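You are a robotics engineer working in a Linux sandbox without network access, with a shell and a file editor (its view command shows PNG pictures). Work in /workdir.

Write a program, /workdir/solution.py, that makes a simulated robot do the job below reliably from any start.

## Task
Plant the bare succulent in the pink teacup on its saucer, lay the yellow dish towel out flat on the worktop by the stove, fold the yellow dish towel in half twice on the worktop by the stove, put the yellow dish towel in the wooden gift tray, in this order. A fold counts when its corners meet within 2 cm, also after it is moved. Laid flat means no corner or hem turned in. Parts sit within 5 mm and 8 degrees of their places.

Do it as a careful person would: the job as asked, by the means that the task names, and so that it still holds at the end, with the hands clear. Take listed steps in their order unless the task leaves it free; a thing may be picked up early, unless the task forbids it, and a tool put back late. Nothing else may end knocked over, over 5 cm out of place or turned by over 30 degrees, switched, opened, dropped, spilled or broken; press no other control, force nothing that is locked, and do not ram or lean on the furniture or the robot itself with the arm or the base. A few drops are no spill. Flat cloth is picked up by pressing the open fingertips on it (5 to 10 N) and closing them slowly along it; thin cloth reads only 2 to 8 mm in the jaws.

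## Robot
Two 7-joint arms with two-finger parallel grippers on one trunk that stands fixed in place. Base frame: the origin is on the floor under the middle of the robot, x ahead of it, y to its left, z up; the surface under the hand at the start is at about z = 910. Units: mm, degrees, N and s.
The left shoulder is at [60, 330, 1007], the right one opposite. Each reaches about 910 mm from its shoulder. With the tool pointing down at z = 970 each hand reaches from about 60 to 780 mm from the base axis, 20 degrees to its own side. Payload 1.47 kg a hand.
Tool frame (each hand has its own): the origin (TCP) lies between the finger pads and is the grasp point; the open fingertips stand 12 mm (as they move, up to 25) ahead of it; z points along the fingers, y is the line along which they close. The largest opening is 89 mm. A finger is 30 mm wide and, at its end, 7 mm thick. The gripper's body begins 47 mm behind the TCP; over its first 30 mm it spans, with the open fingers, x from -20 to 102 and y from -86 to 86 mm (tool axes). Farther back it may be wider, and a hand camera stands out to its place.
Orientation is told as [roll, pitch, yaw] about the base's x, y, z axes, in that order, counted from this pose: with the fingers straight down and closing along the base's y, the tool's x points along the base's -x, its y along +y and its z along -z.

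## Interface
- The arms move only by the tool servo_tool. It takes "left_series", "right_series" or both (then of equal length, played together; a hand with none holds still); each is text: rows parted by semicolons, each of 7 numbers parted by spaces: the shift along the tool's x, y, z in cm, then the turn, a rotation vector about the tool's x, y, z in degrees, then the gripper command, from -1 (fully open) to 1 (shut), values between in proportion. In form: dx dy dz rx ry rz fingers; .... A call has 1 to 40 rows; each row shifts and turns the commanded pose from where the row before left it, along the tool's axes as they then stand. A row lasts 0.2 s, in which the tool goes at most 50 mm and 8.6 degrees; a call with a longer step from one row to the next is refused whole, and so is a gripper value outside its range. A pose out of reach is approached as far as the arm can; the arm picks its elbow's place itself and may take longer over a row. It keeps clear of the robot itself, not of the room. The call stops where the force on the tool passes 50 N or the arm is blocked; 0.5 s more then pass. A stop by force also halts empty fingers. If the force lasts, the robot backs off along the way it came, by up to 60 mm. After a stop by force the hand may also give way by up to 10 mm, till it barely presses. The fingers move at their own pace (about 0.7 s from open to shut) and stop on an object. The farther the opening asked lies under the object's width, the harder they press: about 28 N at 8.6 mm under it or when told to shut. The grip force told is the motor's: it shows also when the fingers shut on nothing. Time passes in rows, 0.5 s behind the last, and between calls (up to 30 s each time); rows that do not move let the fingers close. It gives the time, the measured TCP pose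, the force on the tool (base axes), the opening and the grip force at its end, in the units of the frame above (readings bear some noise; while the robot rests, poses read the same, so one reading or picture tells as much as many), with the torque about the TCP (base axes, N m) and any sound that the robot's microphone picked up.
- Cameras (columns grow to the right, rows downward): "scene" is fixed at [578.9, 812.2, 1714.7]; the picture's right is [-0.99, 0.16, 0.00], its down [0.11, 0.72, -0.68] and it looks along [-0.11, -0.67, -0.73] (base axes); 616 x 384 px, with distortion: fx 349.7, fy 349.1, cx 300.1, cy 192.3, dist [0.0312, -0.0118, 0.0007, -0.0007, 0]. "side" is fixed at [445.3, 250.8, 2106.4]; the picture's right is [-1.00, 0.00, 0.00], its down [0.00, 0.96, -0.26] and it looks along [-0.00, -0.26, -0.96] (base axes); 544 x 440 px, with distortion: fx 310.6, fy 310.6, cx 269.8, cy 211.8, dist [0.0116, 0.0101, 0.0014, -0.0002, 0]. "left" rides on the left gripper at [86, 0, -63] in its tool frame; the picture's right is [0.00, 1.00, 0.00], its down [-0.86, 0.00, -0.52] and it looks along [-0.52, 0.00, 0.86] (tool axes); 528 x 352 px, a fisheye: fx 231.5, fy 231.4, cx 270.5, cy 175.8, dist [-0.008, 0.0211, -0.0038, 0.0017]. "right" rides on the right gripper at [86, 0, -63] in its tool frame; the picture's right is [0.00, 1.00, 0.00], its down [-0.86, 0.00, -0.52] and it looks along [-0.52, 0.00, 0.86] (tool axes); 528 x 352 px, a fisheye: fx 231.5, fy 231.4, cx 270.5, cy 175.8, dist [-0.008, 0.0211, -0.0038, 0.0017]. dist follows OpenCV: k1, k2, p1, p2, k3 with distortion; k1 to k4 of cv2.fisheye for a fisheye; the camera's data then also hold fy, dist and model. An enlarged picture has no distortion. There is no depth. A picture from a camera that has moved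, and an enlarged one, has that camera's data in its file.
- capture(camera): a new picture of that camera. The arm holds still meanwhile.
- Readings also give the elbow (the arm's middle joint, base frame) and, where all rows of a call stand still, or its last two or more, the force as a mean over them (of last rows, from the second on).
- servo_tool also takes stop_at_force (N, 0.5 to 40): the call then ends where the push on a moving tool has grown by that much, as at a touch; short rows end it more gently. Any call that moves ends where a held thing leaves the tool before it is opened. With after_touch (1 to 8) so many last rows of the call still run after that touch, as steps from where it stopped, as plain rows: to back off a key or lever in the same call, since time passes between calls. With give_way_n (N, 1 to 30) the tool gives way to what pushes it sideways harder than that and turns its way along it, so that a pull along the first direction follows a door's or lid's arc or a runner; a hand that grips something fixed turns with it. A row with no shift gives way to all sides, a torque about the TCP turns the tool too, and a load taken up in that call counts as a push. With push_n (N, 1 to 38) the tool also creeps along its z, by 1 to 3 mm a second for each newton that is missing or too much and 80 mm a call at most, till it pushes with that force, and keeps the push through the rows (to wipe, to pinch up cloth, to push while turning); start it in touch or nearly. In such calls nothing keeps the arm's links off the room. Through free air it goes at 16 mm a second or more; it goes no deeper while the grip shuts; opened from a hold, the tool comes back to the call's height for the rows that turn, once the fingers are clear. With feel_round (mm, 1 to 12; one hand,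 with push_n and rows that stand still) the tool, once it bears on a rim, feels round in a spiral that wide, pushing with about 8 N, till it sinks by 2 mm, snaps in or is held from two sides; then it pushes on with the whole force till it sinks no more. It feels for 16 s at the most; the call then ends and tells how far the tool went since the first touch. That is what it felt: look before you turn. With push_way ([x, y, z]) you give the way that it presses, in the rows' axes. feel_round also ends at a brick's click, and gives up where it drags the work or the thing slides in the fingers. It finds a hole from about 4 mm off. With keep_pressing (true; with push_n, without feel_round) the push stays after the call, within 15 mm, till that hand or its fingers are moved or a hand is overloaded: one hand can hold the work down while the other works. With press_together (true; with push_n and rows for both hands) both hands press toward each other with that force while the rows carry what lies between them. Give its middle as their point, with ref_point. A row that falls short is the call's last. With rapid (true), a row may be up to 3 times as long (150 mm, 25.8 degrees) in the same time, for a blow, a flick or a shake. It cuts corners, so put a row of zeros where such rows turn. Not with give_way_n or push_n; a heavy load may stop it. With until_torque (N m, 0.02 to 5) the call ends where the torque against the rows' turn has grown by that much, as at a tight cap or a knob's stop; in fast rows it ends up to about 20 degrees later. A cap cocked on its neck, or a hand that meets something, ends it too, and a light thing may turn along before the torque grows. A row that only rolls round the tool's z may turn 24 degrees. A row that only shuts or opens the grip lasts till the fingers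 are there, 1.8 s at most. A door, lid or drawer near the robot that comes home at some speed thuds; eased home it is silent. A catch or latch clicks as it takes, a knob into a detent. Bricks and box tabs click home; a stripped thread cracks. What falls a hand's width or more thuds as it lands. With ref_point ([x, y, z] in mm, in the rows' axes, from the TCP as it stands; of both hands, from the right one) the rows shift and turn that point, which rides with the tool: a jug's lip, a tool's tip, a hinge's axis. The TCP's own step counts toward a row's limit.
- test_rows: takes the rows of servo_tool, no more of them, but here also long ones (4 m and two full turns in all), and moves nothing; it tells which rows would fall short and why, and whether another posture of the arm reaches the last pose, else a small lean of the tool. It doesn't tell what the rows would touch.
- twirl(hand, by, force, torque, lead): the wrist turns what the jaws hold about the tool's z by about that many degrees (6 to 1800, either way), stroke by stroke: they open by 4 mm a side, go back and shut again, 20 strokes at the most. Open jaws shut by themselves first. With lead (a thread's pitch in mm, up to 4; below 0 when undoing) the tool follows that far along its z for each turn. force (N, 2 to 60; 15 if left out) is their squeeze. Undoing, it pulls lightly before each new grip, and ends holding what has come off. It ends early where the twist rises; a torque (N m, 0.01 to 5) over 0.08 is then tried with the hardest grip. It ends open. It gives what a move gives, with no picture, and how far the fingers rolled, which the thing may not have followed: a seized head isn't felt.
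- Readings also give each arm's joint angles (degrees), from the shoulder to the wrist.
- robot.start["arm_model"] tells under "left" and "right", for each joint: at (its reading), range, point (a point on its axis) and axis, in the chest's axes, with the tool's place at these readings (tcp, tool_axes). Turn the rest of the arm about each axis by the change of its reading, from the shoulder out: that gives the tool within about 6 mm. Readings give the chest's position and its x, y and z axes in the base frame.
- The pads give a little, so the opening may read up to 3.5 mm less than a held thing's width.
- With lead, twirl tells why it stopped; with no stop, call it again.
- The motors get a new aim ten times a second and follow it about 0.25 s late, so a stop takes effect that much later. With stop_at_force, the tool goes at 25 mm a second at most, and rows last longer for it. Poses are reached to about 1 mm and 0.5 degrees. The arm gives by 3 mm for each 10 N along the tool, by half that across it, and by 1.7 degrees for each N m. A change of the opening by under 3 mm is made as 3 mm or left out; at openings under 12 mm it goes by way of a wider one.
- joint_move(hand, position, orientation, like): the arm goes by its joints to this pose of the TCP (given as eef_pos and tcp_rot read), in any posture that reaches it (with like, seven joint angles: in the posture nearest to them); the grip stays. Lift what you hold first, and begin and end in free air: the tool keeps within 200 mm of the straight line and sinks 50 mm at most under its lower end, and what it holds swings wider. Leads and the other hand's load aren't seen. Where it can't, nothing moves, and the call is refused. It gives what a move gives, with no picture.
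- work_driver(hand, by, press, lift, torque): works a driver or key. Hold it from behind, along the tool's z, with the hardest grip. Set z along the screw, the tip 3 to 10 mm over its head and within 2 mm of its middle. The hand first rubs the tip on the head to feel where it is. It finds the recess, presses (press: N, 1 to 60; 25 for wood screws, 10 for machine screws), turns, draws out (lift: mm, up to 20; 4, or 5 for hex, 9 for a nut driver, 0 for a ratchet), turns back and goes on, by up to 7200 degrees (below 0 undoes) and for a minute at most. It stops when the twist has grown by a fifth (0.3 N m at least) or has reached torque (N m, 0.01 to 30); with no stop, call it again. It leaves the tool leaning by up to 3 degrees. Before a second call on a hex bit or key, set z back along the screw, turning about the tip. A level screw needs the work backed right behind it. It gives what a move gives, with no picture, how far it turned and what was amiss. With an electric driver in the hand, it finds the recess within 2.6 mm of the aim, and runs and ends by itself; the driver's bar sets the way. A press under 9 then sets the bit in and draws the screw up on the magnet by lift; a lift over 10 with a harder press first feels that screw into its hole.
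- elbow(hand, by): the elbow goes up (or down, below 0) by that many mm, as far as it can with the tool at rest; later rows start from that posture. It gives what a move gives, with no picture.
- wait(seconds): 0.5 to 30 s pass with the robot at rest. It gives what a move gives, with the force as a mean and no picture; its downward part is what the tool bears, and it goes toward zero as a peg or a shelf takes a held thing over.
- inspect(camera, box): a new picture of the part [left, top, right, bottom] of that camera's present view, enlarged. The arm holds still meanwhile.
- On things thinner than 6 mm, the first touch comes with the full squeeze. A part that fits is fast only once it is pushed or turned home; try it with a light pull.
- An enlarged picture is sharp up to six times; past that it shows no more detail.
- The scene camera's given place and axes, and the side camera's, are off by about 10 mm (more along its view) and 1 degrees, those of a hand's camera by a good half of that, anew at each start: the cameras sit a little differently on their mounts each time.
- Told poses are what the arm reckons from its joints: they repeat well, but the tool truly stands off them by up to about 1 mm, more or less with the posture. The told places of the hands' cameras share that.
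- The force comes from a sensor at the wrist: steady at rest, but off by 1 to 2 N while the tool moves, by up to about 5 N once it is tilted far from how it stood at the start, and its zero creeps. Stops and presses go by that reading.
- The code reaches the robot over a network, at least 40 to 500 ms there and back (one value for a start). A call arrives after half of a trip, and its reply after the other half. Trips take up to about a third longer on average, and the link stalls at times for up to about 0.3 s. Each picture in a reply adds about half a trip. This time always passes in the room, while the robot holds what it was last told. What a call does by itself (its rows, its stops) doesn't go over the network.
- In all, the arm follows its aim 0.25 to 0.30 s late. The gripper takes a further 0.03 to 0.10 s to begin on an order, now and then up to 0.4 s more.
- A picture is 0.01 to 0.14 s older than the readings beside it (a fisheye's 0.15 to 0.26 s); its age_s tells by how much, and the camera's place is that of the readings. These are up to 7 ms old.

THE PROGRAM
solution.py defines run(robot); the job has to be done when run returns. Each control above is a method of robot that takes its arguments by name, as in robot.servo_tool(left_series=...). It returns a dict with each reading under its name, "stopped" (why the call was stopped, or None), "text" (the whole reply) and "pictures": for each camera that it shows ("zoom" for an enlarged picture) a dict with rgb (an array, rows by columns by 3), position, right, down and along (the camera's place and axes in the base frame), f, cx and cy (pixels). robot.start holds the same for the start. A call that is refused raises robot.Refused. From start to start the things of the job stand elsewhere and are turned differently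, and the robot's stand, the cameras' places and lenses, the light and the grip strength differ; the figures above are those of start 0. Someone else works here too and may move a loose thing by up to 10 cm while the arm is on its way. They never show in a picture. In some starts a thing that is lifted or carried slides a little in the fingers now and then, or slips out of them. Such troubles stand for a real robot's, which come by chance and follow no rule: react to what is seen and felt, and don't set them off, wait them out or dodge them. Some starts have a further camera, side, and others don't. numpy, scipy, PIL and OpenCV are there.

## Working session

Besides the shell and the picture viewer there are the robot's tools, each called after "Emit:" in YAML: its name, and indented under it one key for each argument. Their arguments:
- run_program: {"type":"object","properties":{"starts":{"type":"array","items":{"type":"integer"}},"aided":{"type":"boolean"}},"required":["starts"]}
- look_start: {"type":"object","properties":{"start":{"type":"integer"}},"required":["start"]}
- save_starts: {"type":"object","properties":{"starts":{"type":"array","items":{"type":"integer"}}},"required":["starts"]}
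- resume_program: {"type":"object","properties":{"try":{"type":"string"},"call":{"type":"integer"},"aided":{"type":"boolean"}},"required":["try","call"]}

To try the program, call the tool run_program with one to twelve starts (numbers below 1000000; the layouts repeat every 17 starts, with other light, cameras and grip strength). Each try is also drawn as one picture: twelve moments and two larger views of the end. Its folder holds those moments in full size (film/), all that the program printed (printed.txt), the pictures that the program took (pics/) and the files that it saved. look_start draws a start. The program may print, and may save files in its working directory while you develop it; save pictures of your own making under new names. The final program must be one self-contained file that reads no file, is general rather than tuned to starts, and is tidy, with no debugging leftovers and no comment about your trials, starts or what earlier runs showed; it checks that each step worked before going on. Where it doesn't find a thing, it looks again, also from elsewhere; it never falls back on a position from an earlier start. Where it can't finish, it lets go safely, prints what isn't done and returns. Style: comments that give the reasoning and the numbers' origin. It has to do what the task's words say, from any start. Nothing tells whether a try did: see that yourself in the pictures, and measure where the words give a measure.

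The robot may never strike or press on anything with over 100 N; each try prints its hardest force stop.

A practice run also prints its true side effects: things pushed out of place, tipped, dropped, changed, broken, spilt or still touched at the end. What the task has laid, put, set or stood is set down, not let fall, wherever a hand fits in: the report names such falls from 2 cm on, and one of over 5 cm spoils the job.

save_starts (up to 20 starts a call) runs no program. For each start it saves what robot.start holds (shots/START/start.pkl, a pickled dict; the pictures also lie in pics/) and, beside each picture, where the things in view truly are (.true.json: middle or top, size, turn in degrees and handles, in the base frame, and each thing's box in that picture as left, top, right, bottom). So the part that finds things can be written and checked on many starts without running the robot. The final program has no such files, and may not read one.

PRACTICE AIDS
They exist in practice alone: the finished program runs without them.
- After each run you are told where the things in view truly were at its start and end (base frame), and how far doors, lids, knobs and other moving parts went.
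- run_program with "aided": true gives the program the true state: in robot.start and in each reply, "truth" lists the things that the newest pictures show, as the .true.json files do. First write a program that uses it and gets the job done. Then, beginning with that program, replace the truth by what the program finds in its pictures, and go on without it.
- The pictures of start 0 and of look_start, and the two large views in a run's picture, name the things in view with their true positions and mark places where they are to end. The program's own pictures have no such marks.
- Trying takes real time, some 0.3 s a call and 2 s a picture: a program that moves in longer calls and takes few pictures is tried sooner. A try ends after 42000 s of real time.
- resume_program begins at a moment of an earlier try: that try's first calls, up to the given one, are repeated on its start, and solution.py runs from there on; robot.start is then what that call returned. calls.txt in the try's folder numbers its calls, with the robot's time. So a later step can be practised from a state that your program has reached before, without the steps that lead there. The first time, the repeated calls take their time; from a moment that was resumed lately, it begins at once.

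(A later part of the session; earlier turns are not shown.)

View /workdir/runs/063_start72/film.png

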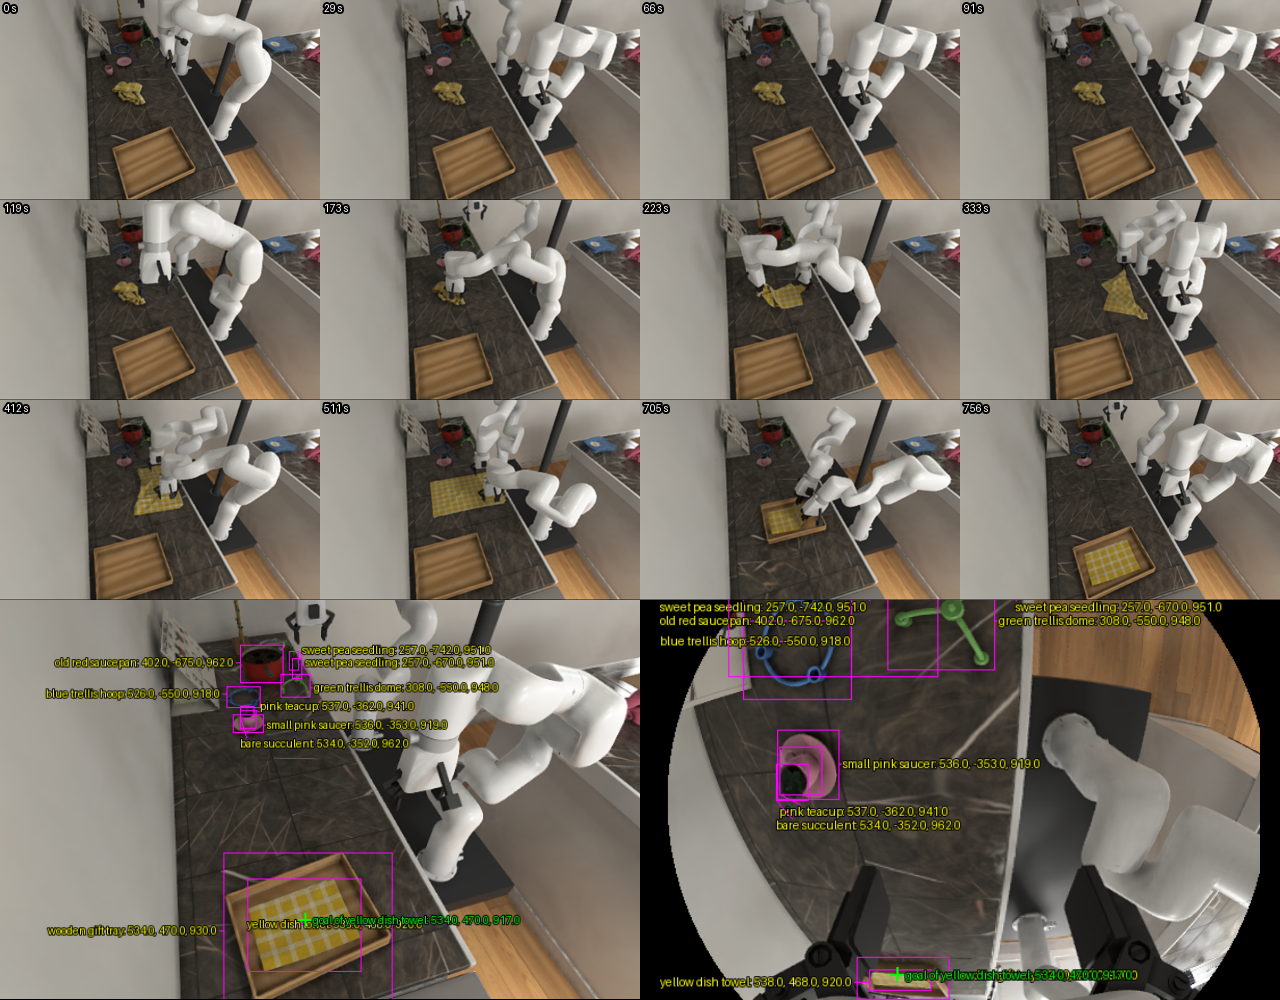

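```bash
cd /workdir && cat src/g_fold.py src/i_tray.py src/j_main.py
```

```text
OVERHANG = 22.0  # of a hem past the worktop's front: more would droop out of the finger's way
DEPTH = 21.0     # of that hem in the jaws, whose pads end just short of the worktop
INSET = 25.0     # from the towel's side to a finger's middle
STAGGER = 4.5    # of the first fold's layers, which the outer one loses round the second fold
LIFT = 45.0      # of a fold's path over the line along which limp cloth would hang plumb


def turned(xy, about, degrees):
    cos, sin = way(degrees)
    return about + np.array([[cos, -sin], [sin, cos]]) @ (np.asarray(xy[:2]) - about)


def splay(hand, out):
    """The sideways lean of a hand this far out on its own side. It keeps the wrist, 250 mm behind
    the fingertips, from 85 to 150 mm out: clear of the other wrist and of its own shoulder."""
    return np.array([0.0, SIDE[hand] * np.degrees((out - np.clip(out, 85, 150)) / 250)])


def on_pad(end, yaw, lean, width):
    """The leaning pose in which the lower finger's pad ends at this point."""
    pose = Pose(end, yaw, lean, width)
    _, across, along = pose.axes.T
    return pose.but(p=end - tips_ahead(width) * along + np.sign(across[2]) * width / 2 * across)


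class Folder(Unfolder):
    """Smooths, folds and carries the opened towel. A pinch would leave a pleat and take one
    layer only, so from here on a hem is slid over the worktop's front and held by its faces."""

    def __init__(self, arms, eyes):
        super().__init__(arms, eyes)
        self.cloth = self.patch = None  # the newest overview, and the figure that fits it
        self.span = 0.0                 # between the hands on a hem
        self.lane = 0.0                 # the y at which it fits crosswise between tray and saucer
        self.smoothed = 0               # how often it has been laid anew or turned since it was unfolded
        self.relaid = 0                 # how often it has been laid anew since it was turned
        self.folds = 0                  # how many neat folds it was last seen to have

    def feel_front(self):
        """The pictures give the worktop's front to about 5 mm, and the fingers have to pass it by
        as little. So a fingertip feels for it, in the posture in which it takes a hem."""
        arms = self.arms
        pose = lambda dx, z: on_pad(at((self.front + dx, 130), TABLE + z), INWARD["left"], (35, 0), OPEN)
        self.go({"left": pose(-17, 120)})
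        arms.move({"left": pose(-17, -12)})
        arms.move({"left": pose(15, -12)}, speed=10, stop_at_force=3)
        met, error = arms.now["stopped"], arms.place("left")[0] - pose(0, -12).p[0]
        arms.move({"left": [pose(-17, -12), pose(-17, 120)]})
        if not met or abs(error) > 10:
            raise Again("the worktop's front was not felt where it shows")
        self.eyes.front += error

    def measure(self, half=300):
        self.cloth = self.overview(half)
        self.patch = Patch(self.cloth)
        return self.patch

    def slide(self, poses, about, turn, goal):
        """Presses open fingertips on the towel and moves it as a whole: turned about a point,
        which goes to the goal. The layers hold on to each other better than to the worktop."""
        arms = self.arms
        self.go(poses)
        for hand in poses:
            arms.touch(hand, 40)
        pressed = {hand: arms.aim[hand].shifted(-3 * UP) for hand in poses}  # about 10 N
        arms.move({hand: [pose.but(p=at(turned(pose.p, about, turn * s) + s * (goal - about), pose.p[2]),
                                   yaw=pose.yaw + turn * s) for s in np.linspace(0, 1, 4)]
                   for hand, pose in pressed.items()}, speed=80, turn_rate=25)
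        arms.move({hand: arms.aim[hand].shifted(50 * UP) for hand in poses})

    def turn_open(self, by):
        """Turns the open towel under both hands. Crosswise it lies close to the worktop's front,
        where its corners pass the tray and the saucer."""
        centre = self.patch.centre
        self.xy = np.array([self.front + 257, 0] if self.patch.crosswise else [self.front + 162, self.lane])
        self.slide({hand: Pose(at(centre + SIDE[hand] * 110 * way(90 - by / 2), TABLE + 42),
                               INWARD[hand] - by / 2 - SIDE[hand] * 25) for hand in HANDS}, centre, by, self.xy)

    def turn_folded(self, by):
        """Turns the folded towel under one hand, unless a short side faces the robot already."""
        if self.patch.crosswise:
            self.xy = np.array([self.front + 217, 0.0])
            self.slide({"left": Pose(at(self.patch.centre, TABLE + 42), 180 - by / 2)}, self.patch.centre, by, self.xy)
            self.measure(230)

    @property
    def y(self):
        return self.lane if self.patch.crosswise else 0.0

    def overhang(self):
        """Slides the towel till its front hem sticks out over the worktop's front. The hem may be
        bowed, so it counts where the fingers will take it."""
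        ends, inward, along = self.patch.hems[0], way(-self.patch.slant), way(90 - self.patch.slant)
        offsets = self.cloth.ring - ends[:, None]
        ends = ends + np.outer([(near[np.abs(near @ along) < INSET + 15] @ inward).min() for near in offsets], inward)
        middle, width, turn = ends.mean(0), dist(*ends), 90 - heading(ends[0] - ends[1])
        out = np.clip(width / 2 - 45, 55, 140)
        self.slide({hand: Pose(at(turned(middle + (90, SIDE[hand] * out), middle, -turn), TABLE + 42),
                               INWARD[hand] - turn, splay(hand, out)) for hand in HANDS},
                   middle, turn, np.array([self.front - OVERHANG, self.y]))
        self.span = width - 2 * INSET

    def corner(self, hand, guess, sense):
        """The lying layer's corner on this hand's side, seen from where the hand stands: the near
        one (sense 1) or the far one (-1). It is told from its two edges, clear of the fingers."""
        view = self.eyes.close_up(hand, at(guess, TABLE), 90)
        cloth = Cloth(self.eyes, view, Sheet.around(guess, 100, 1.0))
        inward = np.array([sense, -SIDE[hand]])
        ring = cloth.ring * inward
        if not cloth.found:
            raise Again("a corner is not where it should be")
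        corner = ring[np.argmin(ring.sum(1))]
        for axis, marks in ((0, (4, 8, 12, 16, 20)), (1, (28, 32, 36, 40, 44))):
            strips = [ring[np.abs(ring[:, 1 - axis] - corner[1 - axis] - mark) < 3, axis] for mark in marks]
            corner[axis] = np.median([strip.min() for strip in strips if len(strip)] or corner[axis])
        return corner * inward

    def corners(self, x, sense=1):
        half = self.span / 2 + INSET
        corners = np.array([self.corner(hand, np.array([x, self.y + SIDE[hand] * half]), sense) for hand in HANDS])
        if abs(dist(*corners) - 2 * half) > 35 or np.abs(corners[:, 0] - x).max() > 60:
            raise Again("a corner is not where it should be")
        return corners

    def hem(self, xy, z, lean=35.0, skew=0.0, width=0.0):
        """Both hands on a hem whose middle is at xy, z above the worktop. The fingers lean along
        the heading skew, square to the hem. On a long hem the cameras ride on the inside, where
        they meet neither the shoulders nor the succulent."""
        poses = {}
        for hand in HANDS:
            end = at(xy + SIDE[hand] * self.span / 2 * way(skew + 90), TABLE + z)
            yaw = INWARD[OTHER[hand] if self.patch.crosswise else hand] + skew
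            tilt = turned((lean, 0) + splay(hand, self.span / 2 + SIDE[hand] * self.y), np.zeros(2), skew)
            tilt = raised(hand, on_pad(end, yaw, tilt, width).shifted(10 * UP)).lean
            poses[hand] = on_pad(end, yaw, tilt, width)
        return poses

    def take_hem(self):
        """Takes the overhanging hem at both corners."""
        arms, front = self.arms, self.front
        self.through(self.hem((front - 5, self.y), 120, width=OPEN))
        corners = self.corners(front - OVERHANG)
        if corners[:, 0].max() > front - 5:  # a drooping corner looks up to 15 mm shorter
            raise Again("the hem does not stick out far enough")
        y, self.span = corners[:, 1].mean(), dist(*corners) - 2 * INSET
        # The lower fingers go down outside the hem, in under it, and up with it. They start below
        # the 30 mm slab, so they pass its lower edge wider than its upper one.
        self.through(*[self.hem((front + dx, y), z, width=OPEN) for dx, z in ((-32, 20), (-32, -35), (-6, -35))])
        self.through(self.hem((front - 2, y), 7, width=OPEN), speed=60)
        self.through(*[self.hem((front - 2, y), 7, width=w) for w in (70, 52, 36, 22, 10, 0, 0)])
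        # Two layers read 2.4 mm or more and four 4.3. One that drops out is hidden under the rest,
        # but takes 1 mm off the reading.
        self.held, self.thinnest = dict.fromkeys(HANDS, 0.0), (0.0, 2.2, 3.8)[self.folds]
        self.through(self.hem((front + 7, y), 70))
        # The corners slide inward on the rising fingers, so the hem is drawn straight again.
        before = dist(arms.place("left"), arms.place("right"))
        self.span += 36
        self.through(self.hem((front + 7, y), 70), speed=9, stop_at_force=2.0)
        self.span += dist(arms.place("left"), arms.place("right")) - before - 36 - 5

    def comb(self, length, depth):
        """Hangs the towel beyond the worktop's front, so that its end is drawn up over that edge
        and lands flat instead of tucking under."""
        self.through(*[self.hem((self.front + dx, self.y), z, 20) for dx, z in
                       ((7, length + 15), (-43, length + 15), (-43, length - depth))], speed=170)

    def let_go(self, *steps):
        """Opens and draws the lower fingers out from under the hem, by hem()'s arguments."""
        self.held = {}
        self.through(*[self.hem(*step) for step in steps], speed=70)

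    def lay_again(self):
        """Turns the towel end for end; what was turned in at the far end hangs free and falls flat."""
        length = SHORT if self.patch.crosswise else LONG
        far = self.front + length + 22
        low = 13 if self.patch.crosswise else 8  # splayed fingers need more height
        self.overhang()
        self.take_hem()
        self.comb(length - 20, 0.44 * length)
        self.through(*[self.hem((far - back * length, self.y), low + 2 + up * length, lean)
                       for back, up, lean in ((0.74, 0.42, 20), (0.23, 0.13, 0), (0, 0, -8))], speed=140)
        self.let_go(*[((far + on, self.y), low + up, -8, 0, width) for on, up, width in
                      ((0, 2, 25), (0, 0, 50), (0, 0, 50), (40, 0, 50), (40, 72, 50))])
        self.xy = np.array([far + 12 - length / 2, self.y])

    def lay_hem(self, xy, z, lean, skew, back):
        self.let_go(*[(xy - by * way(skew), z + up, lean, skew, width) for by, up, width in
                      ((0, 0, 12), (0, 0, 24), (0, 0, 24), (back, 3, 24), (back + 5, 70, 24))])

    def whole_hems(self):
        """For the front, right, far and left side of a towel that is at least half open, whether it
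        is as long as a hem. A flap along a neighbouring side takes 30 mm or more off it."""
        limits = np.roll([(SHORT - 23, SHORT + 30), (LONG - 50, LONG + 30)] * 2, int(self.patch.crosswise), 0)
        return [self.cloth.area > LONG * SHORT / 2 and low < dist(*hem) < high
                for hem, (low, high) in zip(self.patch.hems, limits)]

    def press_corners(self):
        """A corner that has been pinched may stay standing up, and the jaws would then fold it
        in. It is tipped over outward and pressed down; True if there was one."""
        arms, pressed = self.arms, False
        for hand, end in zip(HANDS, self.patch.hems[0]):
            # Only from right above does a standing corner show as missing from the outline.
            arms.travel({OTHER[hand]: parked(OTHER[hand])})
            cloth = self.look(hand, end, 90, 250)
            if cloth.found and end[0] > self.front + 10 and 15 < cdist([end], cloth.ring).min() < 36:
                u = way(-self.patch.slant - SIDE[hand] * 45)
                yaw = wrist_yaw(hand, end, heading(u) - SIDE[hand] * 90)
                sweep = [Pose(at(end + along * u, TABLE + tips_ahead(0) + z), yaw, width=0)
                         for along, z in ((75, 40), (75, 12), (25, 13), (18, 7))]
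                self.go({hand: sweep[0]})
                arms.move({hand: sweep[1:]}, speed=45)
                arms.touch(hand, 15)
                pressed = True
        arms.travel({"right": parked("right")})
        return pressed

    def is_flat(self):
        """Whether the outline is the towel's full rectangle, lengthwise. The least corner or hem
        that the cloth turns in takes 20 mm off it; the outline is good to about 5."""
        if self.measure().crosswise:
            return False
        if self.whole_hems()[0] and self.press_corners():
            self.measure()
        sides = np.sort(self.patch.sides) - 5
        return self.patch.flaw < 12 and np.abs(sides - (SHORT, SHORT, LONG, LONG)).max() < 12

    def flatten(self):
        """Lays the towel anew by a whole hem, which is first turned to the front; a flap along a
        long side opens only when it hangs crosswise. A towel with no whole hem is unfolded."""
        front, right, far, left = self.whole_hems()
        enough = (1 if right and left else 2) if self.patch.crosswise else 3
        self.smoothed += 1
        if self.smoothed > 10 or not (front or right or far or left):
            self.smoothed = self.relaid = 0
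            self.unfold(self.cloth)
        elif front and self.relaid < enough:
            self.relaid += 1
            self.lay_again()
        else:
            self.relaid = 0
            self.turn_open(90 if left and (self.patch.crosswise or not right) else -90)

    def lay_flat(self):
        persist(self.flatten, self.put_down, self.is_flat, tries=30)

    def has_folds(self, folds, slack=0.0):
        """Whether the outline is that of so many neat folds. Each layer adds about 3 mm to it.
        Corners that miss by 20 mm along the last fold's way add 10 more, and sideways 20."""
        halved, whole = (LONG / 2, SHORT) if folds == 1 else (SHORT / 2, LONG / 2)
        excess = np.sort(self.patch.sides) - (halved, halved, whole, whole) - 3 * 2 ** folds
        return self.patch.flaw < 16 + slack and excess.min() > -22 and (excess - slack < (10, 10, 18, 18)).all()

    def fold(self):
        """Takes the front hem and lays its corners on the two that lie. The open towel's far end is
        too far for that, so it is first hung and trailed out, and the fold comes back toward the
        robot. The second fold goes straight over, which leaves the lying layers on each other."""
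        self.turn_folded(90)
        self.overhang()
        self.take_hem()
        # x is where the lying corners will be, and sense the way from them to the crease.
        length, x, sense = (SHORT, self.front + 262, -1) if self.folds else (LONG, self.front + 92, 1)
        free, rise = length - DEPTH, length / 2 - DEPTH
        if not self.folds:
            self.comb(free, 60)
            self.through(self.hem((self.front - 43 + 0.5 * free, 0), 0.55 * free, 20),
                         self.hem((x + 0.8 * free, 0), 0.3 * free, 20), speed=140)
        self.through(self.hem((x + sense * (length / 2 + 15), 0), rise - 15, 5 * sense), speed=140)
        ends = self.corners(x, sense) + (sense * (DEPTH + 3), 0)  # the outline is 3 mm too wide
        end, skew = ends.mean(0) - (0, 0 if self.folds else STAGGER), heading(ends[0] - ends[1]) - 90
        u = sense * way(skew)
        # The cloth bows out on its way down, and a crease stays where it first forms. On a lower
        # path it would form past the middle, and the upper half would drag the lower one along.
        self.through(*[self.hem(end + to_go * u, z, lean * sense, skew) for to_go, z, lean in
                       ((rise - LIFT / 2, rise + LIFT / 2, 5), (30, 30 + LIFT, 35), (0, 15, 45))], speed=100)
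        self.lay_hem(end, 15, 45 * sense, skew, 45 * sense)
        self.xy = end + (length / 4 - 25) * u
        self.measure(230)
        if not self.has_folds(self.folds + 1):
            raise Again("the fold's corners do not meet")
        self.folds += 1

    def put_in(self, tray):
        """Hangs the twice folded towel by the edge that has its corners, and lays it in the tray
        from the far wall toward the near one."""
        self.turn_folded(-90)
        self.overhang()
        self.arms.travel({"right": parked("right")})
        tray.slide_to(*LOADING)
        self.take_hem()
        self.folds = 0  # once it is over the tray, it can only be picked up as a heap
        free, u = LONG / 2 - DEPTH + 2, way(tray.heading)
        over = lambda along, z, lean: self.hem(tray.xy + along * u, z, lean, tray.heading)
        self.through(self.hem((300, 0), free + 70), over(135, free + 70, 35), speed=150)
        self.through(over(130, free + 20, 35), over(60, free - 30, 35), over(-45, 60, 28), speed=100)
        # Below the rim the hands feel their way, in case the tray has been moved meanwhile.
        self.through(over(-79, 25, 22), stop_at_force=8)
        if self.arms.now["stopped"]:
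            raise Again("a hand met the tray")
        self.lay_hem(tray.xy - 79 * u, 25, 22, tray.heading, 18)
        self.xy = tray.xy
        self.measure(230)
        # The tray's walls are 7 mm thick.
        if tray.outside(self.patch.corners - tray.xy, tray.heading).max() > -5:
            raise Again("the towel is not wholly in the tray")
        if not self.has_folds(2, slack=10):  # against the light wood the outline is less sure
            raise Again("the folds have come apart")


LOADING = np.array([470.0, 225.0]), 0.0  # the tray's place and heading at which both hands reach in


class Tray(Thing):
    """The gift tray. The left hand slides it by the middle of its right wall."""

    def __init__(self, arms, eyes, views):
        super().__init__("gift tray", wood, 40, (160, 125))
        self.arms, self.eyes = arms, eyes
        find(eyes, self, views)
        self.look()
        self.home = self.xy, self.heading

    def look(self):
        for _ in range(3):
            guess = self.xy
            self.arms.travel({"left": vantage("left", at(guess, TABLE + 40), INWARD["left"], 430)})
            if not self.spot(self.eyes, [self.eyes.snap("left")], Sheet.around(guess, 330, 2.0)):
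                find(self.eyes, self)
            if dist(self.xy, guess) < 40:
                break

    def on_rim(self, xy, degrees, height, width):
        """The fingertips at this height on both sides of the right wall, which is 7 mm thick."""
        return Pose(at(xy + 121 * way(degrees - 90), TABLE + height + tips_ahead(width)), 180 + degrees, width=width)

    def slide_to(self, xy, degrees):
        arms = self.arms

        def there():
            self.look()
            return dist(self.xy, xy) < 12 and abs(self.heading - degrees) < 5

        def slide():
            here = lambda height, width: self.on_rim(self.xy, self.heading, height, width)
            if not (arms.travel({"left": here(52, 36)}) and arms.move({"left": here(22, 36)}, stop_at_force=4)):
                raise Again("the fingers did not get over the tray's wall")
            arms.move({"left": [here(22, width) for width in (18, 0, 0)]})
            if not 4 < arms.opening("left") < 14:
                raise Again("the tray's wall is not in the jaws")
            arms.move({"left": self.on_rim(xy, degrees, 22, 0)}, speed=100)
            self.xy = arms.place("left")[:2] + 121 * way(arms.aim["left"].yaw - 90)
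            let_go()

        def let_go():
            pose = arms.aim["left"].but(width=26)
            arms.move({"left": [pose] * 3 + [pose.shifted(70 * UP)]}, speed=120)

        persist(slide, let_go, there, tries=4)

    def make_room(self, lane):
        """The towel needs the worktop up to half its length from its lane, and the left hand,
        which lays down the end of its diagonal, up to y = 350 in front of x = 420."""
        self.look()
        edge = lane + LONG / 2
        needed = np.array([(x, y) for x in range(200, 801, 20) for y in np.linspace(edge, 350 if x < 421 else edge, 8)])
        if self.outside(needed - self.xy, self.heading).min() < 0:
            self.slide_to(np.array([635.0, max(edge + 140, self.home[0][1])]), 0.0)


STEPS = ("plant the succulent in the teacup on its saucer", "lay the towel out flat",
         "fold the towel in half twice", "put the towel in the gift tray",
         "slide the gift tray back to its place")


class Job:
    """The steps in their order, with a note of those that have been seen to hold."""

    def __init__(self, robot):
        self.arms = Arms(robot)
        self.eyes = Eyes(self.arms)
        self.towel = Folder(self.arms, self.eyes)
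        self.views = self.planter = self.tray = None
        self.done = dict.fromkeys(STEPS, False)

    def plant(self):
        self.views = self.eyes.survey()
        self.arms.travel({"left": parked("left")})
        self.planter = Planter(self.arms, self.eyes, self.views)
        self.planter.make_room()
        self.planter.run()
        self.done[STEPS[0]] = True

    def clear_lane(self):
        """Makes the strip of worktop straight ahead ready for the towel."""
        self.arms.travel({"right": parked("right")})
        self.tray = Tray(self.arms, self.eyes, self.views)
        # The hand's body passes over the tray's rim, but not over the succulent.
        self.towel.others = {self.tray: 45, self.planter.plant: 120}
        self.towel.lane = np.clip(self.planter.saucer.xy[1] + 65 + LONG / 2, -40, 10)
        self.tray.make_room(self.towel.lane)
        persist(self.towel.feel_front, self.towel.put_down, tries=3)

    def pack(self):
        """The towel's steps. After a mishap they go on from the folds that it still has."""
        towel = self.towel
        self.tray.make_room(towel.lane)
        if towel.folds:
            towel.measure()
        if not (towel.folds and towel.has_folds(towel.folds)):
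            towel.folds, self.done[STEPS[2]] = 0, False
            towel.lay_flat()
            self.done[STEPS[1]] = True
        while towel.folds < 2:
            towel.fold()
        self.done[STEPS[2]] = True
        towel.put_in(self.tray)
        self.done[STEPS[3]] = True

    def tray_back(self):
        self.tray.slide_to(*self.tray.home)
        self.done[STEPS[4]] = True

    def check_plant(self):
        """Someone may have touched it meanwhile. Within the task's 5 mm and the view's error it
        is left alone."""
        self.arms.travel({"left": parked("left")})
        if not self.planter.planted(6.0):
            self.done[STEPS[0]] = False
            self.planter.run()
            self.done[STEPS[0]] = True


def run(robot):
    job = Job(robot)

    def attempt(step):
        """Does a step, and lets go if it cannot be finished."""
        try:
            return step() or True
        except (Again, Failed, robot.Refused) as trouble:
            print("Stopped:", trouble)
            with suppress(robot.Refused):
                if job.planter and job.planter.holding():
                    job.planter.let_go()
                job.towel.put_down()
            return False

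    if attempt(job.plant) and attempt(job.clear_lane):
        attempt(lambda: persist(job.pack, job.towel.put_down, tries=6))
        attempt(job.tray_back)
        attempt(job.check_plant)
        attempt(job.towel.put_down)
    missing = [step for step in STEPS if not job.done[step]]
    print("Not done: " + "; ".join(missing) if missing else "The job is done.")
```

```bash
cd /workdir && cat src/f_towel.py src/d_cloth.py
```

```text
LONG, SHORT = 450.0, 315.0  # the towel's sides, measured on its outline


def tips_ahead(width):
    """How far the fingertips stand ahead of the TCP at this opening (the fingers swing on
    links); felt by touching the worktop."""
    return np.interp(width, [0, 20, 40, 50, 60, 76, 89], [24.3, 24.8, 23.6, 22.5, 20.7, 16.7, 11.8])


class Pinch:
    """Where and how the jaws gather the cloth. steady is the level direction toward the
    finger that is to stay in place, so that the rest of the towel is not dragged along."""

    def __init__(self, xy, yaw, width, inward, steady=(0.0, 0.0)):
        self.xy, self.yaw, self.width = np.array(xy, float), yaw, width
        self.inward, self.steady = inward, np.array(steady, float)

    @classmethod
    def across(cls, tip, depth=18.0, width=46.0):
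        """Closes across the tip: it takes up least cloth, but some tips only buckle downward."""
        return cls(tip.xy + depth * way(tip.inward), tip.inward, width, tip.inward)

    @classmethod
    def deep(cls, tip):
        return cls.across(tip, 30, 80)

    @classmethod
    def along(cls, tip, hem):
        """Closes along a hem, from just outside the corner to 60 mm in, the fingers' 30 mm
        wholly on the cloth: that raises a pleat at any corner."""
        u, normal = way(tip.hems[hem]), tip.hems[hem] + (-90 if hem else 90)
        return cls(tip.xy + 25 * u + 15 * way(normal), normal, 70.0, tip.inward, u)


class Unfolder:
    """Opens the towel out on the strip of worktop straight ahead, where both hands reach."""

    def __init__(self, arms, eyes):
        self.arms, self.eyes = arms, eyes
        self.others = {}                  # the things beside that strip, and the berth that each needs
        self.xy = np.array([510.0, 0.0])  # where to look for the towel first: the strip's middle
        self.held = {}                    # per holding hand: the corner's inward heading, from the yaw
        self.thinnest = 0.0               # the least opening at which the jaws have all their layers

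    @property
    def front(self):
        return self.eyes.front

    def look(self, hand, xy, half, height):
        target = at(xy, TABLE)
        self.arms.travel({hand: vantage(hand, target, INWARD[hand], height)})
        return Cloth(self.eyes, self.eyes.close_up(hand, target, half), Sheet.around(xy, half, 1.0))

    def overview(self, half=300):
        """The whole towel, seen from over its middle, wherever it lies."""
        self.arms.travel({"right": parked("right")})
        for _ in range(4):
            guess, cloth = self.xy, self.look("left", self.xy, half, 460)
            if not cloth.found:
                seen = (Cloth(self.eyes, view, self.eyes.worktop) for view in sweep(self.eyes))
                cloth = next((cloth for cloth in seen if cloth.found), None)
                if cloth is None:
                    raise Failed("the towel was not found")
                self.arms.travel({"right": parked("right")})
            self.xy = cloth.sheet.xy[cloth.mask].mean(0)
            if dist(self.xy, guess) < 30:
                break
        return cloth

    def go(self, goals):
        if not self.arms.travel(goals):
            raise Again(self.arms.now["stopped"] or "a pose was out of reach")

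    def holds(self, hand):
        # A pleat reads 2 mm and more in the jaws, a single layer a little over 1.
        return hand in self.held and self.arms.opening(hand) > 0.7

    def carry(self, goals, **options):
        """A move that ends the step if a hand loses the cloth or does not get near its goal."""
        arms = self.arms
        goals = {hand: [raised(hand, pose) for pose in poses] for hand, poses in goals.items()}
        arms.move(goals, **options)
        stopped = arms.now["stopped"]
        if not all(map(self.holds, self.held)):
            raise Again("the towel slipped out")
        if any(arms.opening(hand) < self.thinnest for hand in self.held):
            raise Again("a layer of the towel slipped out")
        if stopped and "stop_at_force" not in options:
            raise Again(stopped)
        if not stopped and any(dist(arms.place(hand), poses[-1].p) > 25 for hand, poses in goals.items()):
            raise Again("a pose was out of reach")

    def through(self, *stations, **options):
        self.carry({hand: [poses[hand] for poses in stations] for hand in HANDS}, **options)

    def pinch(self, hand, pinch):
        """Pinches the cloth up and lifts it a little; True if the hand holds it."""
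        arms = self.arms
        # Of the two ways round, the one that leaves the wrist room to face the other hand later.
        from_stop = SIDE[hand] * (heading(pinch.xy - SHOULDER[hand]) - pinch.yaw) % 360
        yaw = pinch.yaw + (0 if 20 < from_stop < 240 else 180)
        # The fingertips feel their way down from above the tray's rim, which is 40 mm high.
        pose = in_reach(hand, Pose(at(pinch.xy, TABLE + 50), wrist_yaw(hand, pinch.xy, yaw), width=pinch.width))
        above = pose.shifted(-tips_ahead(pinch.width) * pose.axes[:, 2])
        self.go({hand: above})
        if not arms.touch(hand, 60) or above.p[2] - arms.place(hand)[2] < 20:
            return False
        # The arm gives 3 mm for 10 N, so 2.2 mm below the touch presses with about 7 N.
        arms.move({hand: [arms.aim[hand].but(width=w).shifted(
            at(pinch.steady * (pinch.width - w) / 2, tips_ahead(w) - tips_ahead(pinch.width) - 2.2))
            for w in pinch.width * np.r_[1, np.linspace(1, 0, 7)]]})
        arms.move({hand: arms.aim[hand].but(width=0).shifted(35 * UP)})
        if arms.opening(hand) > 1.7:
            self.held[hand], self.thinnest = wrap(pinch.inward - arms.aim[hand].yaw), 0.0
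        else:
            self.release(hand)
        return hand in self.held

    def release(self, *hands, width=60.0):
        for hand in hands:
            self.held.pop(hand, None)
        self.arms.move({hand: self.arms.aim[hand].but(width=width) for hand in hands}, least_rows=2)

    def put_down(self):
        """Lays what still hangs from a hand back on the worktop, and parks the hands."""
        arms = self.arms
        holder = next(filter(self.holds, HANDS), None)
        free = [hand for hand in HANDS if hand != holder]
        self.release(*free)
        arms.travel({hand: parked(hand) for hand in free})
        if holder:
            pose, y = arms.aim[holder].but(lean=(0, 0)), SIDE[holder] * 90
            path = [raised(holder, pose.but(p=p, yaw=yaw)) for p, yaw in (
                (at(pose.p, 1450), pose.yaw), ((420, -y, 1450), INWARD[holder]), ((450, y, 960), INWARD[holder]))]
            arms.move({holder: path})
            self.release(holder)
            arms.travel({holder: parked(holder)})
            self.xy = np.array([440.0, 0.0])

    def take_tip(self, hand, near, *styles):
        """Looks closely at the tip near that place and pinches it, in each style in turn; gives
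        the tip, or None."""
        for style in styles:
            tips = [tip for tip in self.look(hand, near, 100, 200).tips() if dist(tip.xy, near) < 60]
            if not tips:
                break
            tip = min(tips, key=lambda tip: dist(tip.xy, near))
            if self.pinch(hand, style(tip)):
                return tip
            near = tip.xy
        return None

    def take_heap(self, cloth):
        """One hand takes the place that sticks out farthest, which is at or near a corner."""
        hand = "left" if self.xy[1] > -160 else "right"
        self.arms.travel({OTHER[hand]: parked(OTHER[hand])})
        # The hand needs worktop under its fingers, and room for its body beside them.
        near, far = self.front + 30, self.eyes.wall - 120
        tips = [tip for tip in cloth.tips() if near < tip.xy[0] < far and abs(tip.xy[1]) < 250
                and dist(tip.xy, SHOULDER[hand]) > 250
                and all(thing.outside(Pinch.across(tip).xy - thing.xy, thing.heading) > berth
                        for thing, berth in self.others.items())]
        tips.sort(key=lambda tip: 0.3 * (tip.angle + dist(tip.xy, SHOULDER[hand])) - dist(tip.xy, self.xy))
        middle = Pinch((np.clip(self.xy[0], near + 15, far), self.xy[1]), INWARD[hand], 80, 0)
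        if not (any(self.take_tip(hand, tip.xy, Pinch.across, Pinch.deep) for tip in tips[:2])
                or self.pinch(hand, middle)):
            raise Again("the towel could not be picked up")
        self.held[hand] = 0.0  # a bunched grip has no way that it must face
        return hand

    def facing(self, hand, xy, inward):
        """The yaw that points the held corner's cloth this way, as far as the wrist allows."""
        out = heading(np.asarray(xy[:2]) - SHOULDER[hand])
        return float(np.clip(180 + wrap(inward - self.held[hand] - 180), out + 20, out + 340))

    def trail(self, holder):
        """Hangs the towel from one hand, lets it down beyond the worktop's front and draws it up
        over that edge, which combs its lowest corner out flat; gives that corner's place and the
        length that hung."""
        arms, taker, side = self.arms, OTHER[holder], SIDE[holder]
        start = -side * 180
        hold = Pose((370, start, 1480), self.facing(holder, (370, start), INWARD[holder]), width=0)
        watch = Pose((330, start - side * 260, 1150), INWARD[taker], (0, side * 60))
        up = arms.aim[holder].but(p=at(arms.aim[holder].p, 1300), lean=(0, 0))
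        self.carry({holder: [up, hold], taker: [parked(taker), watch]})
        view = self.eyes.snap(taker, lowest=0.5)  # the towel shows between the fingers
        hanging = Cloth(self.eyes, view, Sheet((120, 880), (620, 1450), 2.0, True), start)
        # Should its colour not show against the window, it counts as hanging by its long side.
        length = hold.p[2] - hanging.ring[:, 1].min() if hanging.found else LONG
        over, u, low = np.array([self.front - 58, -side * 110]), way(side * 25), TABLE + max(length - 190, 80)
        station = lambda along, z: Pose(at(over + along * u, z), self.facing(holder, over, heading(-u)), width=0)
        self.carry({holder: [station(0, min(TABLE + length + 40, 1480)), station(0, low + 60), station(470, low)]})
        # With 190 mm to spare, the tip lies about 280 mm behind the hand.
        for along in (470, 530):
            cloth = self.look(taker, over + (along - 250) * u, 260, 400)
            if not cloth.found:
                break
            tip = cloth.ring[np.argmin(cloth.ring @ u)]
            if tip[0] > self.front + 50:
                return tip, length
            self.carry({holder: [station(530, low + 40)]})
        raise Again("the towel's tip did not come up on the worktop")

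    def abreast(self, x, z, span, facing=0.0, lean=0.0):
        """Both hands side by side. Each corner points at the other hand, turned by facing toward
        the robot; close together, the wrists clear each other only within 40 degrees of INWARD."""
        poses, most = {}, 40 if facing else 180
        for hand in HANDS:
            xy = (x, SIDE[hand] * span / 2)
            yaw = np.clip(self.facing(hand, xy, INWARD[hand] - SIDE[hand] * facing),
                          INWARD[hand] - most, INWARD[hand] + most)
            poses[hand] = in_reach(hand, Pose(at(xy, z), yaw, (lean, 0), 0), 0.0)
        return poses

    def tauten(self, x, z, least, most, facing=0.0):
        """Draws the hands apart till the cloth pulls; gives how far apart they are then."""
        self.through(self.abreast(x, z, least, facing))
        self.through(self.abreast(x, z, most, facing), stop_at_force=2.5)
        return dist(self.arms.place("left"), self.arms.place("right"))

    def take_diagonal(self, cloth):
        """Hand over hand to two opposite corners: whatever the towel hangs by, its lowest point
        is a corner, and from a corner it is the opposite one. Gives the span between the hands."""
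        holder = self.take_heap(cloth)
        for _ in range(4):
            taker = OTHER[holder]
            near, length = self.trail(holder)
            hem = 0 if taker == "right" else 1  # the one that keeps the wrist from its stops
            tip = self.take_tip(taker, near, lambda tip: Pinch.along(tip, hem) if tip.square else Pinch.across(tip),
                                lambda tip: Pinch.along(tip, 1 - hem))
            if not tip:
                continue
            span = self.tauten(470, 1250, max(length - 160, 220), 590)
            # The diagonal is 549 mm, of which each pinch takes up about 20. A tip that is not
            # square may be a fold beside the corner, so more is asked of it.
            if span > (495 if tip.square else 520):
                return span
            self.through(self.abreast(470, 1250, max(span - 100, 220)))
            self.release(holder)
            holder = taker
        raise Again("two opposite corners were not found")

    def take_short_edge(self, span):
        """Lays the towel down doubled along its diagonal. Each free corner then sticks out as a
        tip, and shares a short edge with the nearer end; the upper flap's pair is taken."""
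        self.through(self.abreast(560, 1170, span - 4), self.abreast(310, 960, span - 4))
        self.release("right")
        cloth = self.look("right", (470, 0), 280, 360)
        flaps = {}
        for hand in HANDS:
            end = (310, SIDE[hand] * span / 2)
            tips = [tip for tip in cloth.tips() if tip.xy[0] > 400 and 200 < dist(tip.xy, end) < 345]
            if tips:
                flaps[hand] = max(tips, key=lambda tip: tip.xy[0])
        if not flaps:
            raise Again("the doubled towel shows no corner")
        # The flaps' patterns lie 20 degrees apart, and where they overlap the upper one's shows.
        shown = cloth.weave((440, np.mean([tip.xy[1] for tip in flaps.values()]) * (len(flaps) - 1)), 40)
        keeper = min(flaps, key=lambda hand: abs(wrap(4 * (
            cloth.weave(flaps[hand].xy + 50 * way(flaps[hand].inward), 40) - shown))))
        if keeper == "right":
            self.release("left")
            self.arms.travel({"left": parked("left")})
            ring = self.look("right", (320, -200), 170, 300).ring
            if not (len(ring) and self.take_tip("right", ring[ring[:, 1].argmin()], Pinch.across, Pinch.deep)):
                raise Again("the doubled towel's end could not be pinched")
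        # Closing along the long hem, the jaws raise their pleat along the edge that is held, where
        # it pulls out again. Along the towel's side it would topple into a flap.
        hem = 1 - HANDS.index(keeper)
        if not self.take_tip(OTHER[keeper], flaps[keeper].xy, lambda tip: Pinch.along(tip, hem),
                             lambda tip: Pinch.along(tip, 1 - hem)):
            raise Again("a corner could not be pinched")

    def spread(self):
        """Lifts the short edge, lets the far hem hang past the worktop's front and draws the
        towel back up over that edge, which smooths it."""
        arms = self.arms
        self.through({hand: arms.aim[hand].shifted(120 * UP) for hand in HANDS})
        span = self.tauten(400, 1430, 190, 330, 45) - 4
        self.through(*[self.abreast(self.front + dx, z, span, 45, lean) for dx, z, lean in (
            (-18, 1410, 30), (-33, 1240, 15), (137, 1150, 0), (367, 1000, 0), (479, 945, 0))], speed=180)
        self.release(*HANDS, width=70)
        arms.travel({hand: arms.aim[hand].but(p=at(arms.aim[hand].p, CRUISE)) for hand in HANDS})
        self.xy = np.array([self.front + 267, 0.0])

    def unfold(self, cloth):
        self.take_short_edge(self.take_diagonal(cloth))
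        self.spread()


def gap_to(mask, step):
    """Each cell's distance from the mask, mm."""
    return cv2.distanceTransform((~mask).astype(np.uint8), cv2.DIST_L2, cv2.DIST_MASK_PRECISE) * step


def closed(mask, radius, step):
    return gap_to(gap_to(mask, step) > radius, step) > radius - step


def opened(mask, radius, step):
    return ~closed(~mask, radius, step)


def largest(mask):
    labels, count = ndimage.label(mask)
    return labels == 1 + np.argmax(np.bincount(labels.ravel(), minlength=2)[1:]) if count else mask


def outline(mask, sheet):
    """The mask's outer edge, anticlockwise from above, a point every 2 mm."""
    contours, _ = cv2.findContours(mask.astype(np.uint8), cv2.RETR_EXTERNAL, cv2.CHAIN_APPROX_NONE)
    ring = sheet.point(max(contours, key=len)[:, 0, ::-1])
    ring = ndimage.gaussian_filter1d(ring, 1.0, axis=0, mode="wrap")
    if cv2.contourArea(ring.astype(np.float32), True) < 0:
        ring = ring[::-1]
    ring = np.vstack([ring, ring[:1]])
    run = np.r_[0, np.cumsum(np.linalg.norm(np.diff(ring, axis=0), axis=1))]
    return np.array([np.interp(np.arange(0, run[-1], 2.0), run, v) for v in ring.T]).T


class Tip:
    """A pointed place of the towel's outline. Its two hems leave it along the headings
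    hems[0] and hems[1]; the cloth lies anticlockwise from the first."""

    def __init__(self, xy, hems):
        self.xy, self.hems = np.array(xy, float), tuple(hems)
        self.angle = (hems[1] - hems[0]) % 360
        self.inward = hems[0] + self.angle / 2
        self.square = 72 < self.angle < 108  # as a corner of the cloth is, unless it is folded


class Cloth:
    """The towel's outline in one view, laid out on a sheet at the given level."""

    def __init__(self, eyes, view, sheet, level=TABLE + 2):
        self.sheet, self.view, self.level, step = sheet, view, level, sheet.step
        light, red, yellow, self.seen = eyes.tones(view, sheet, level)
        # The checks measure about 1 in green over blue and 0.1 in red over green; the tray's
        # wood has 0.25 and 0.13. Red is the first to be overexposed, and then tells nothing.
        washed = light > np.log(225)
        checks = self.seen & (yellow - 2 * red > 0.3) & (yellow > 0.45) & ((red > -0.15) | washed)
        checks = ndimage.binary_opening(checks, iterations=max(1, round(1.5 / step)))
        away = gap_to(checks, step)
        # The bands between them, and along some hems, are 14 mm wide, no darker than the
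        # checks, less red than wood and warmer than glare; the worktop is half as bright.
        blur = lambda layer: cv2.GaussianBlur(layer.astype(np.float32), (0, 0), 12 / step)
        shade = blur(light * checks) / np.maximum(blur(checks), 1e-6)
        shade = np.maximum(shade, np.sum(light * checks) / max(checks.sum(), 1) - 0.15)
        glaring = shade > np.log(205)
        bands = (light > shade - np.where(glaring, 0.12, 0.3)) & (yellow - 3 * red > 0.03)
        bands &= (yellow + red > -0.13) | washed & glaring
        # The worktop's front has a white trim, from which only a band's tint of 0.28 tells it.
        body = closed(checks | bands & (yellow > 0.15) & (away < 16), 9, step)
        bands &= (sheet.xy[..., 0] > eyes.front + 25) & (away < 22)
        # The marble's white veins are narrower than a band with the checks behind it.
        body |= opened(ndimage.binary_fill_holes(closed(body | bands, 1.5 * step, step)), 7, step)
        body = ndimage.binary_opening(body & self.seen, iterations=max(1, round(1.5 / step)))
        self.mask = ndimage.binary_fill_holes(largest(closed(body, 4, step)))
        self.area = self.mask.sum() * step ** 2
        self.yellow, self.found = yellow, self.area > 2000  # a few checks at least
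        self.ring = outline(self.mask, sheet) if self.found else np.zeros((0, 2))

    def tips(self):
        """The outline's corners of under 130 degrees that lie well inside the view."""
        ring, found = self.ring, []
        if len(ring) < 60:
            return found
        ahead, behind = np.roll(ring, -14, 0) - ring, np.roll(ring, 14, 0) - ring
        angle = np.degrees(np.arctan2(*behind.T[::-1]) - np.arctan2(*ahead.T[::-1])) % 360
        clear = self.sheet.read(gap_to(~np.pad(self.seen[1:-1, 1:-1], 1), self.sheet.step), ring) > 5
        for i in np.flatnonzero((angle == ndimage.minimum_filter1d(angle, 21, mode="wrap"))
                                & (angle < 130) & clear):
            lines = []
            for sign in (1, -1):
                arm = ring[(i + sign * np.arange(3, 26)) % len(ring)]
                along = np.linalg.svd(arm - arm.mean(0))[2][0]
                lines.append((arm.mean(0), along * np.sign(along @ (arm[-1] - arm[0]))))
            (p, u), (q, v) = lines
            meet = p + u * np.linalg.lstsq(np.c_[u, -v], q - p, rcond=None)[0][0]
            found.append(Tip(meet if dist(meet, ring[i]) < 8 else ring[i], (heading(u), heading(v))))
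        return found

    def weave(self, xy, radius):
        """The heading of the pattern's bands round a place, to a quarter turn."""
        near = np.linalg.norm(self.sheet.xy - xy, axis=-1) < radius
        near &= gap_to(~self.mask, self.sheet.step) > 4
        gx, gy = np.gradient(cv2.GaussianBlur(self.yellow, (0, 0), 1.5 / self.sheet.step))
        slope = (gx + 1j * gy)[near]
        return float(np.degrees(np.angle(np.sum(slope ** 4 / (np.abs(slope) ** 2 + 1e-12)))) / 4)


class Patch:
    """The four-sided figure that fits the towel's outline, its corners anticlockwise. flaw is
    how far its border strays from the outline: a turned-in corner or a flap shows there."""

    def __init__(self, cloth):
        ring = cloth.ring
        box = cv2.boxPoints(cv2.minAreaRect(ring.astype(np.float32))).astype(float)
        box = box[np.argsort([heading(p - box.mean(0)) for p in box])]
        lines = []
        for a, b in zip(box, np.roll(box, -1, 0)):
            u, length = unit(b - a), dist(a, b)
            along, inside = (ring - a) @ u, (ring - a) @ (-u[1], u[0])
            marks = np.linspace(0.15, 0.85, 15) * length
            edge = [inside[np.abs(along - mark) < 4].min() for mark in marks]
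            slope, offset = theilslopes(edge, marks)[:2]
            lines.append((a + offset * np.array([-u[1], u[0]]), u + slope * np.array([-u[1], u[0]])))
        self.corners = np.array([p + u * np.linalg.solve(np.c_[u, -v], q - p)[0]
                                 for (p, u), (q, v) in zip(np.roll(lines, 1, 0), lines)])
        self.centre = self.corners.mean(0)
        self.edges = np.roll(self.corners, -1, 0) - self.corners
        self.sides = np.linalg.norm(self.edges, axis=1)
        border = self.corners + np.linspace(0, 1, 120)[:, None, None] * self.edges
        self.flaw = cdist(border.reshape(-1, 2), ring).min(1).max()
        # The side that faces the robot, whether it is a long one, and the turn that squares it.
        front = np.argmin(self.edges[:, 1] / self.sides)
        self.crosswise = self.sides[front] + self.sides[front - 2] > self.sides.sum() / 2
        self.slant = wrap(-90 - heading(self.edges[front]))
        self.hems = [self.hem(ring, i) for i in np.roll(range(4), -front)]

    def hem(self, ring, i):
        """A side's ends, left and right as seen from outside. Where more than a small corner is
        missing, it ends where the outline leaves it."""
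        a, u = self.corners[i], unit(self.edges[i])
        along, inside = (ring - a) @ u, np.abs((ring - a) @ (-u[1], u[0]))
        along = along[inside < inside.min() + 20]
        return np.array([corner if cdist([corner], ring).min() < 32 else a + end * u
                         for corner, end in ((a, along.min()), (a + self.edges[i], along.max()))])
```

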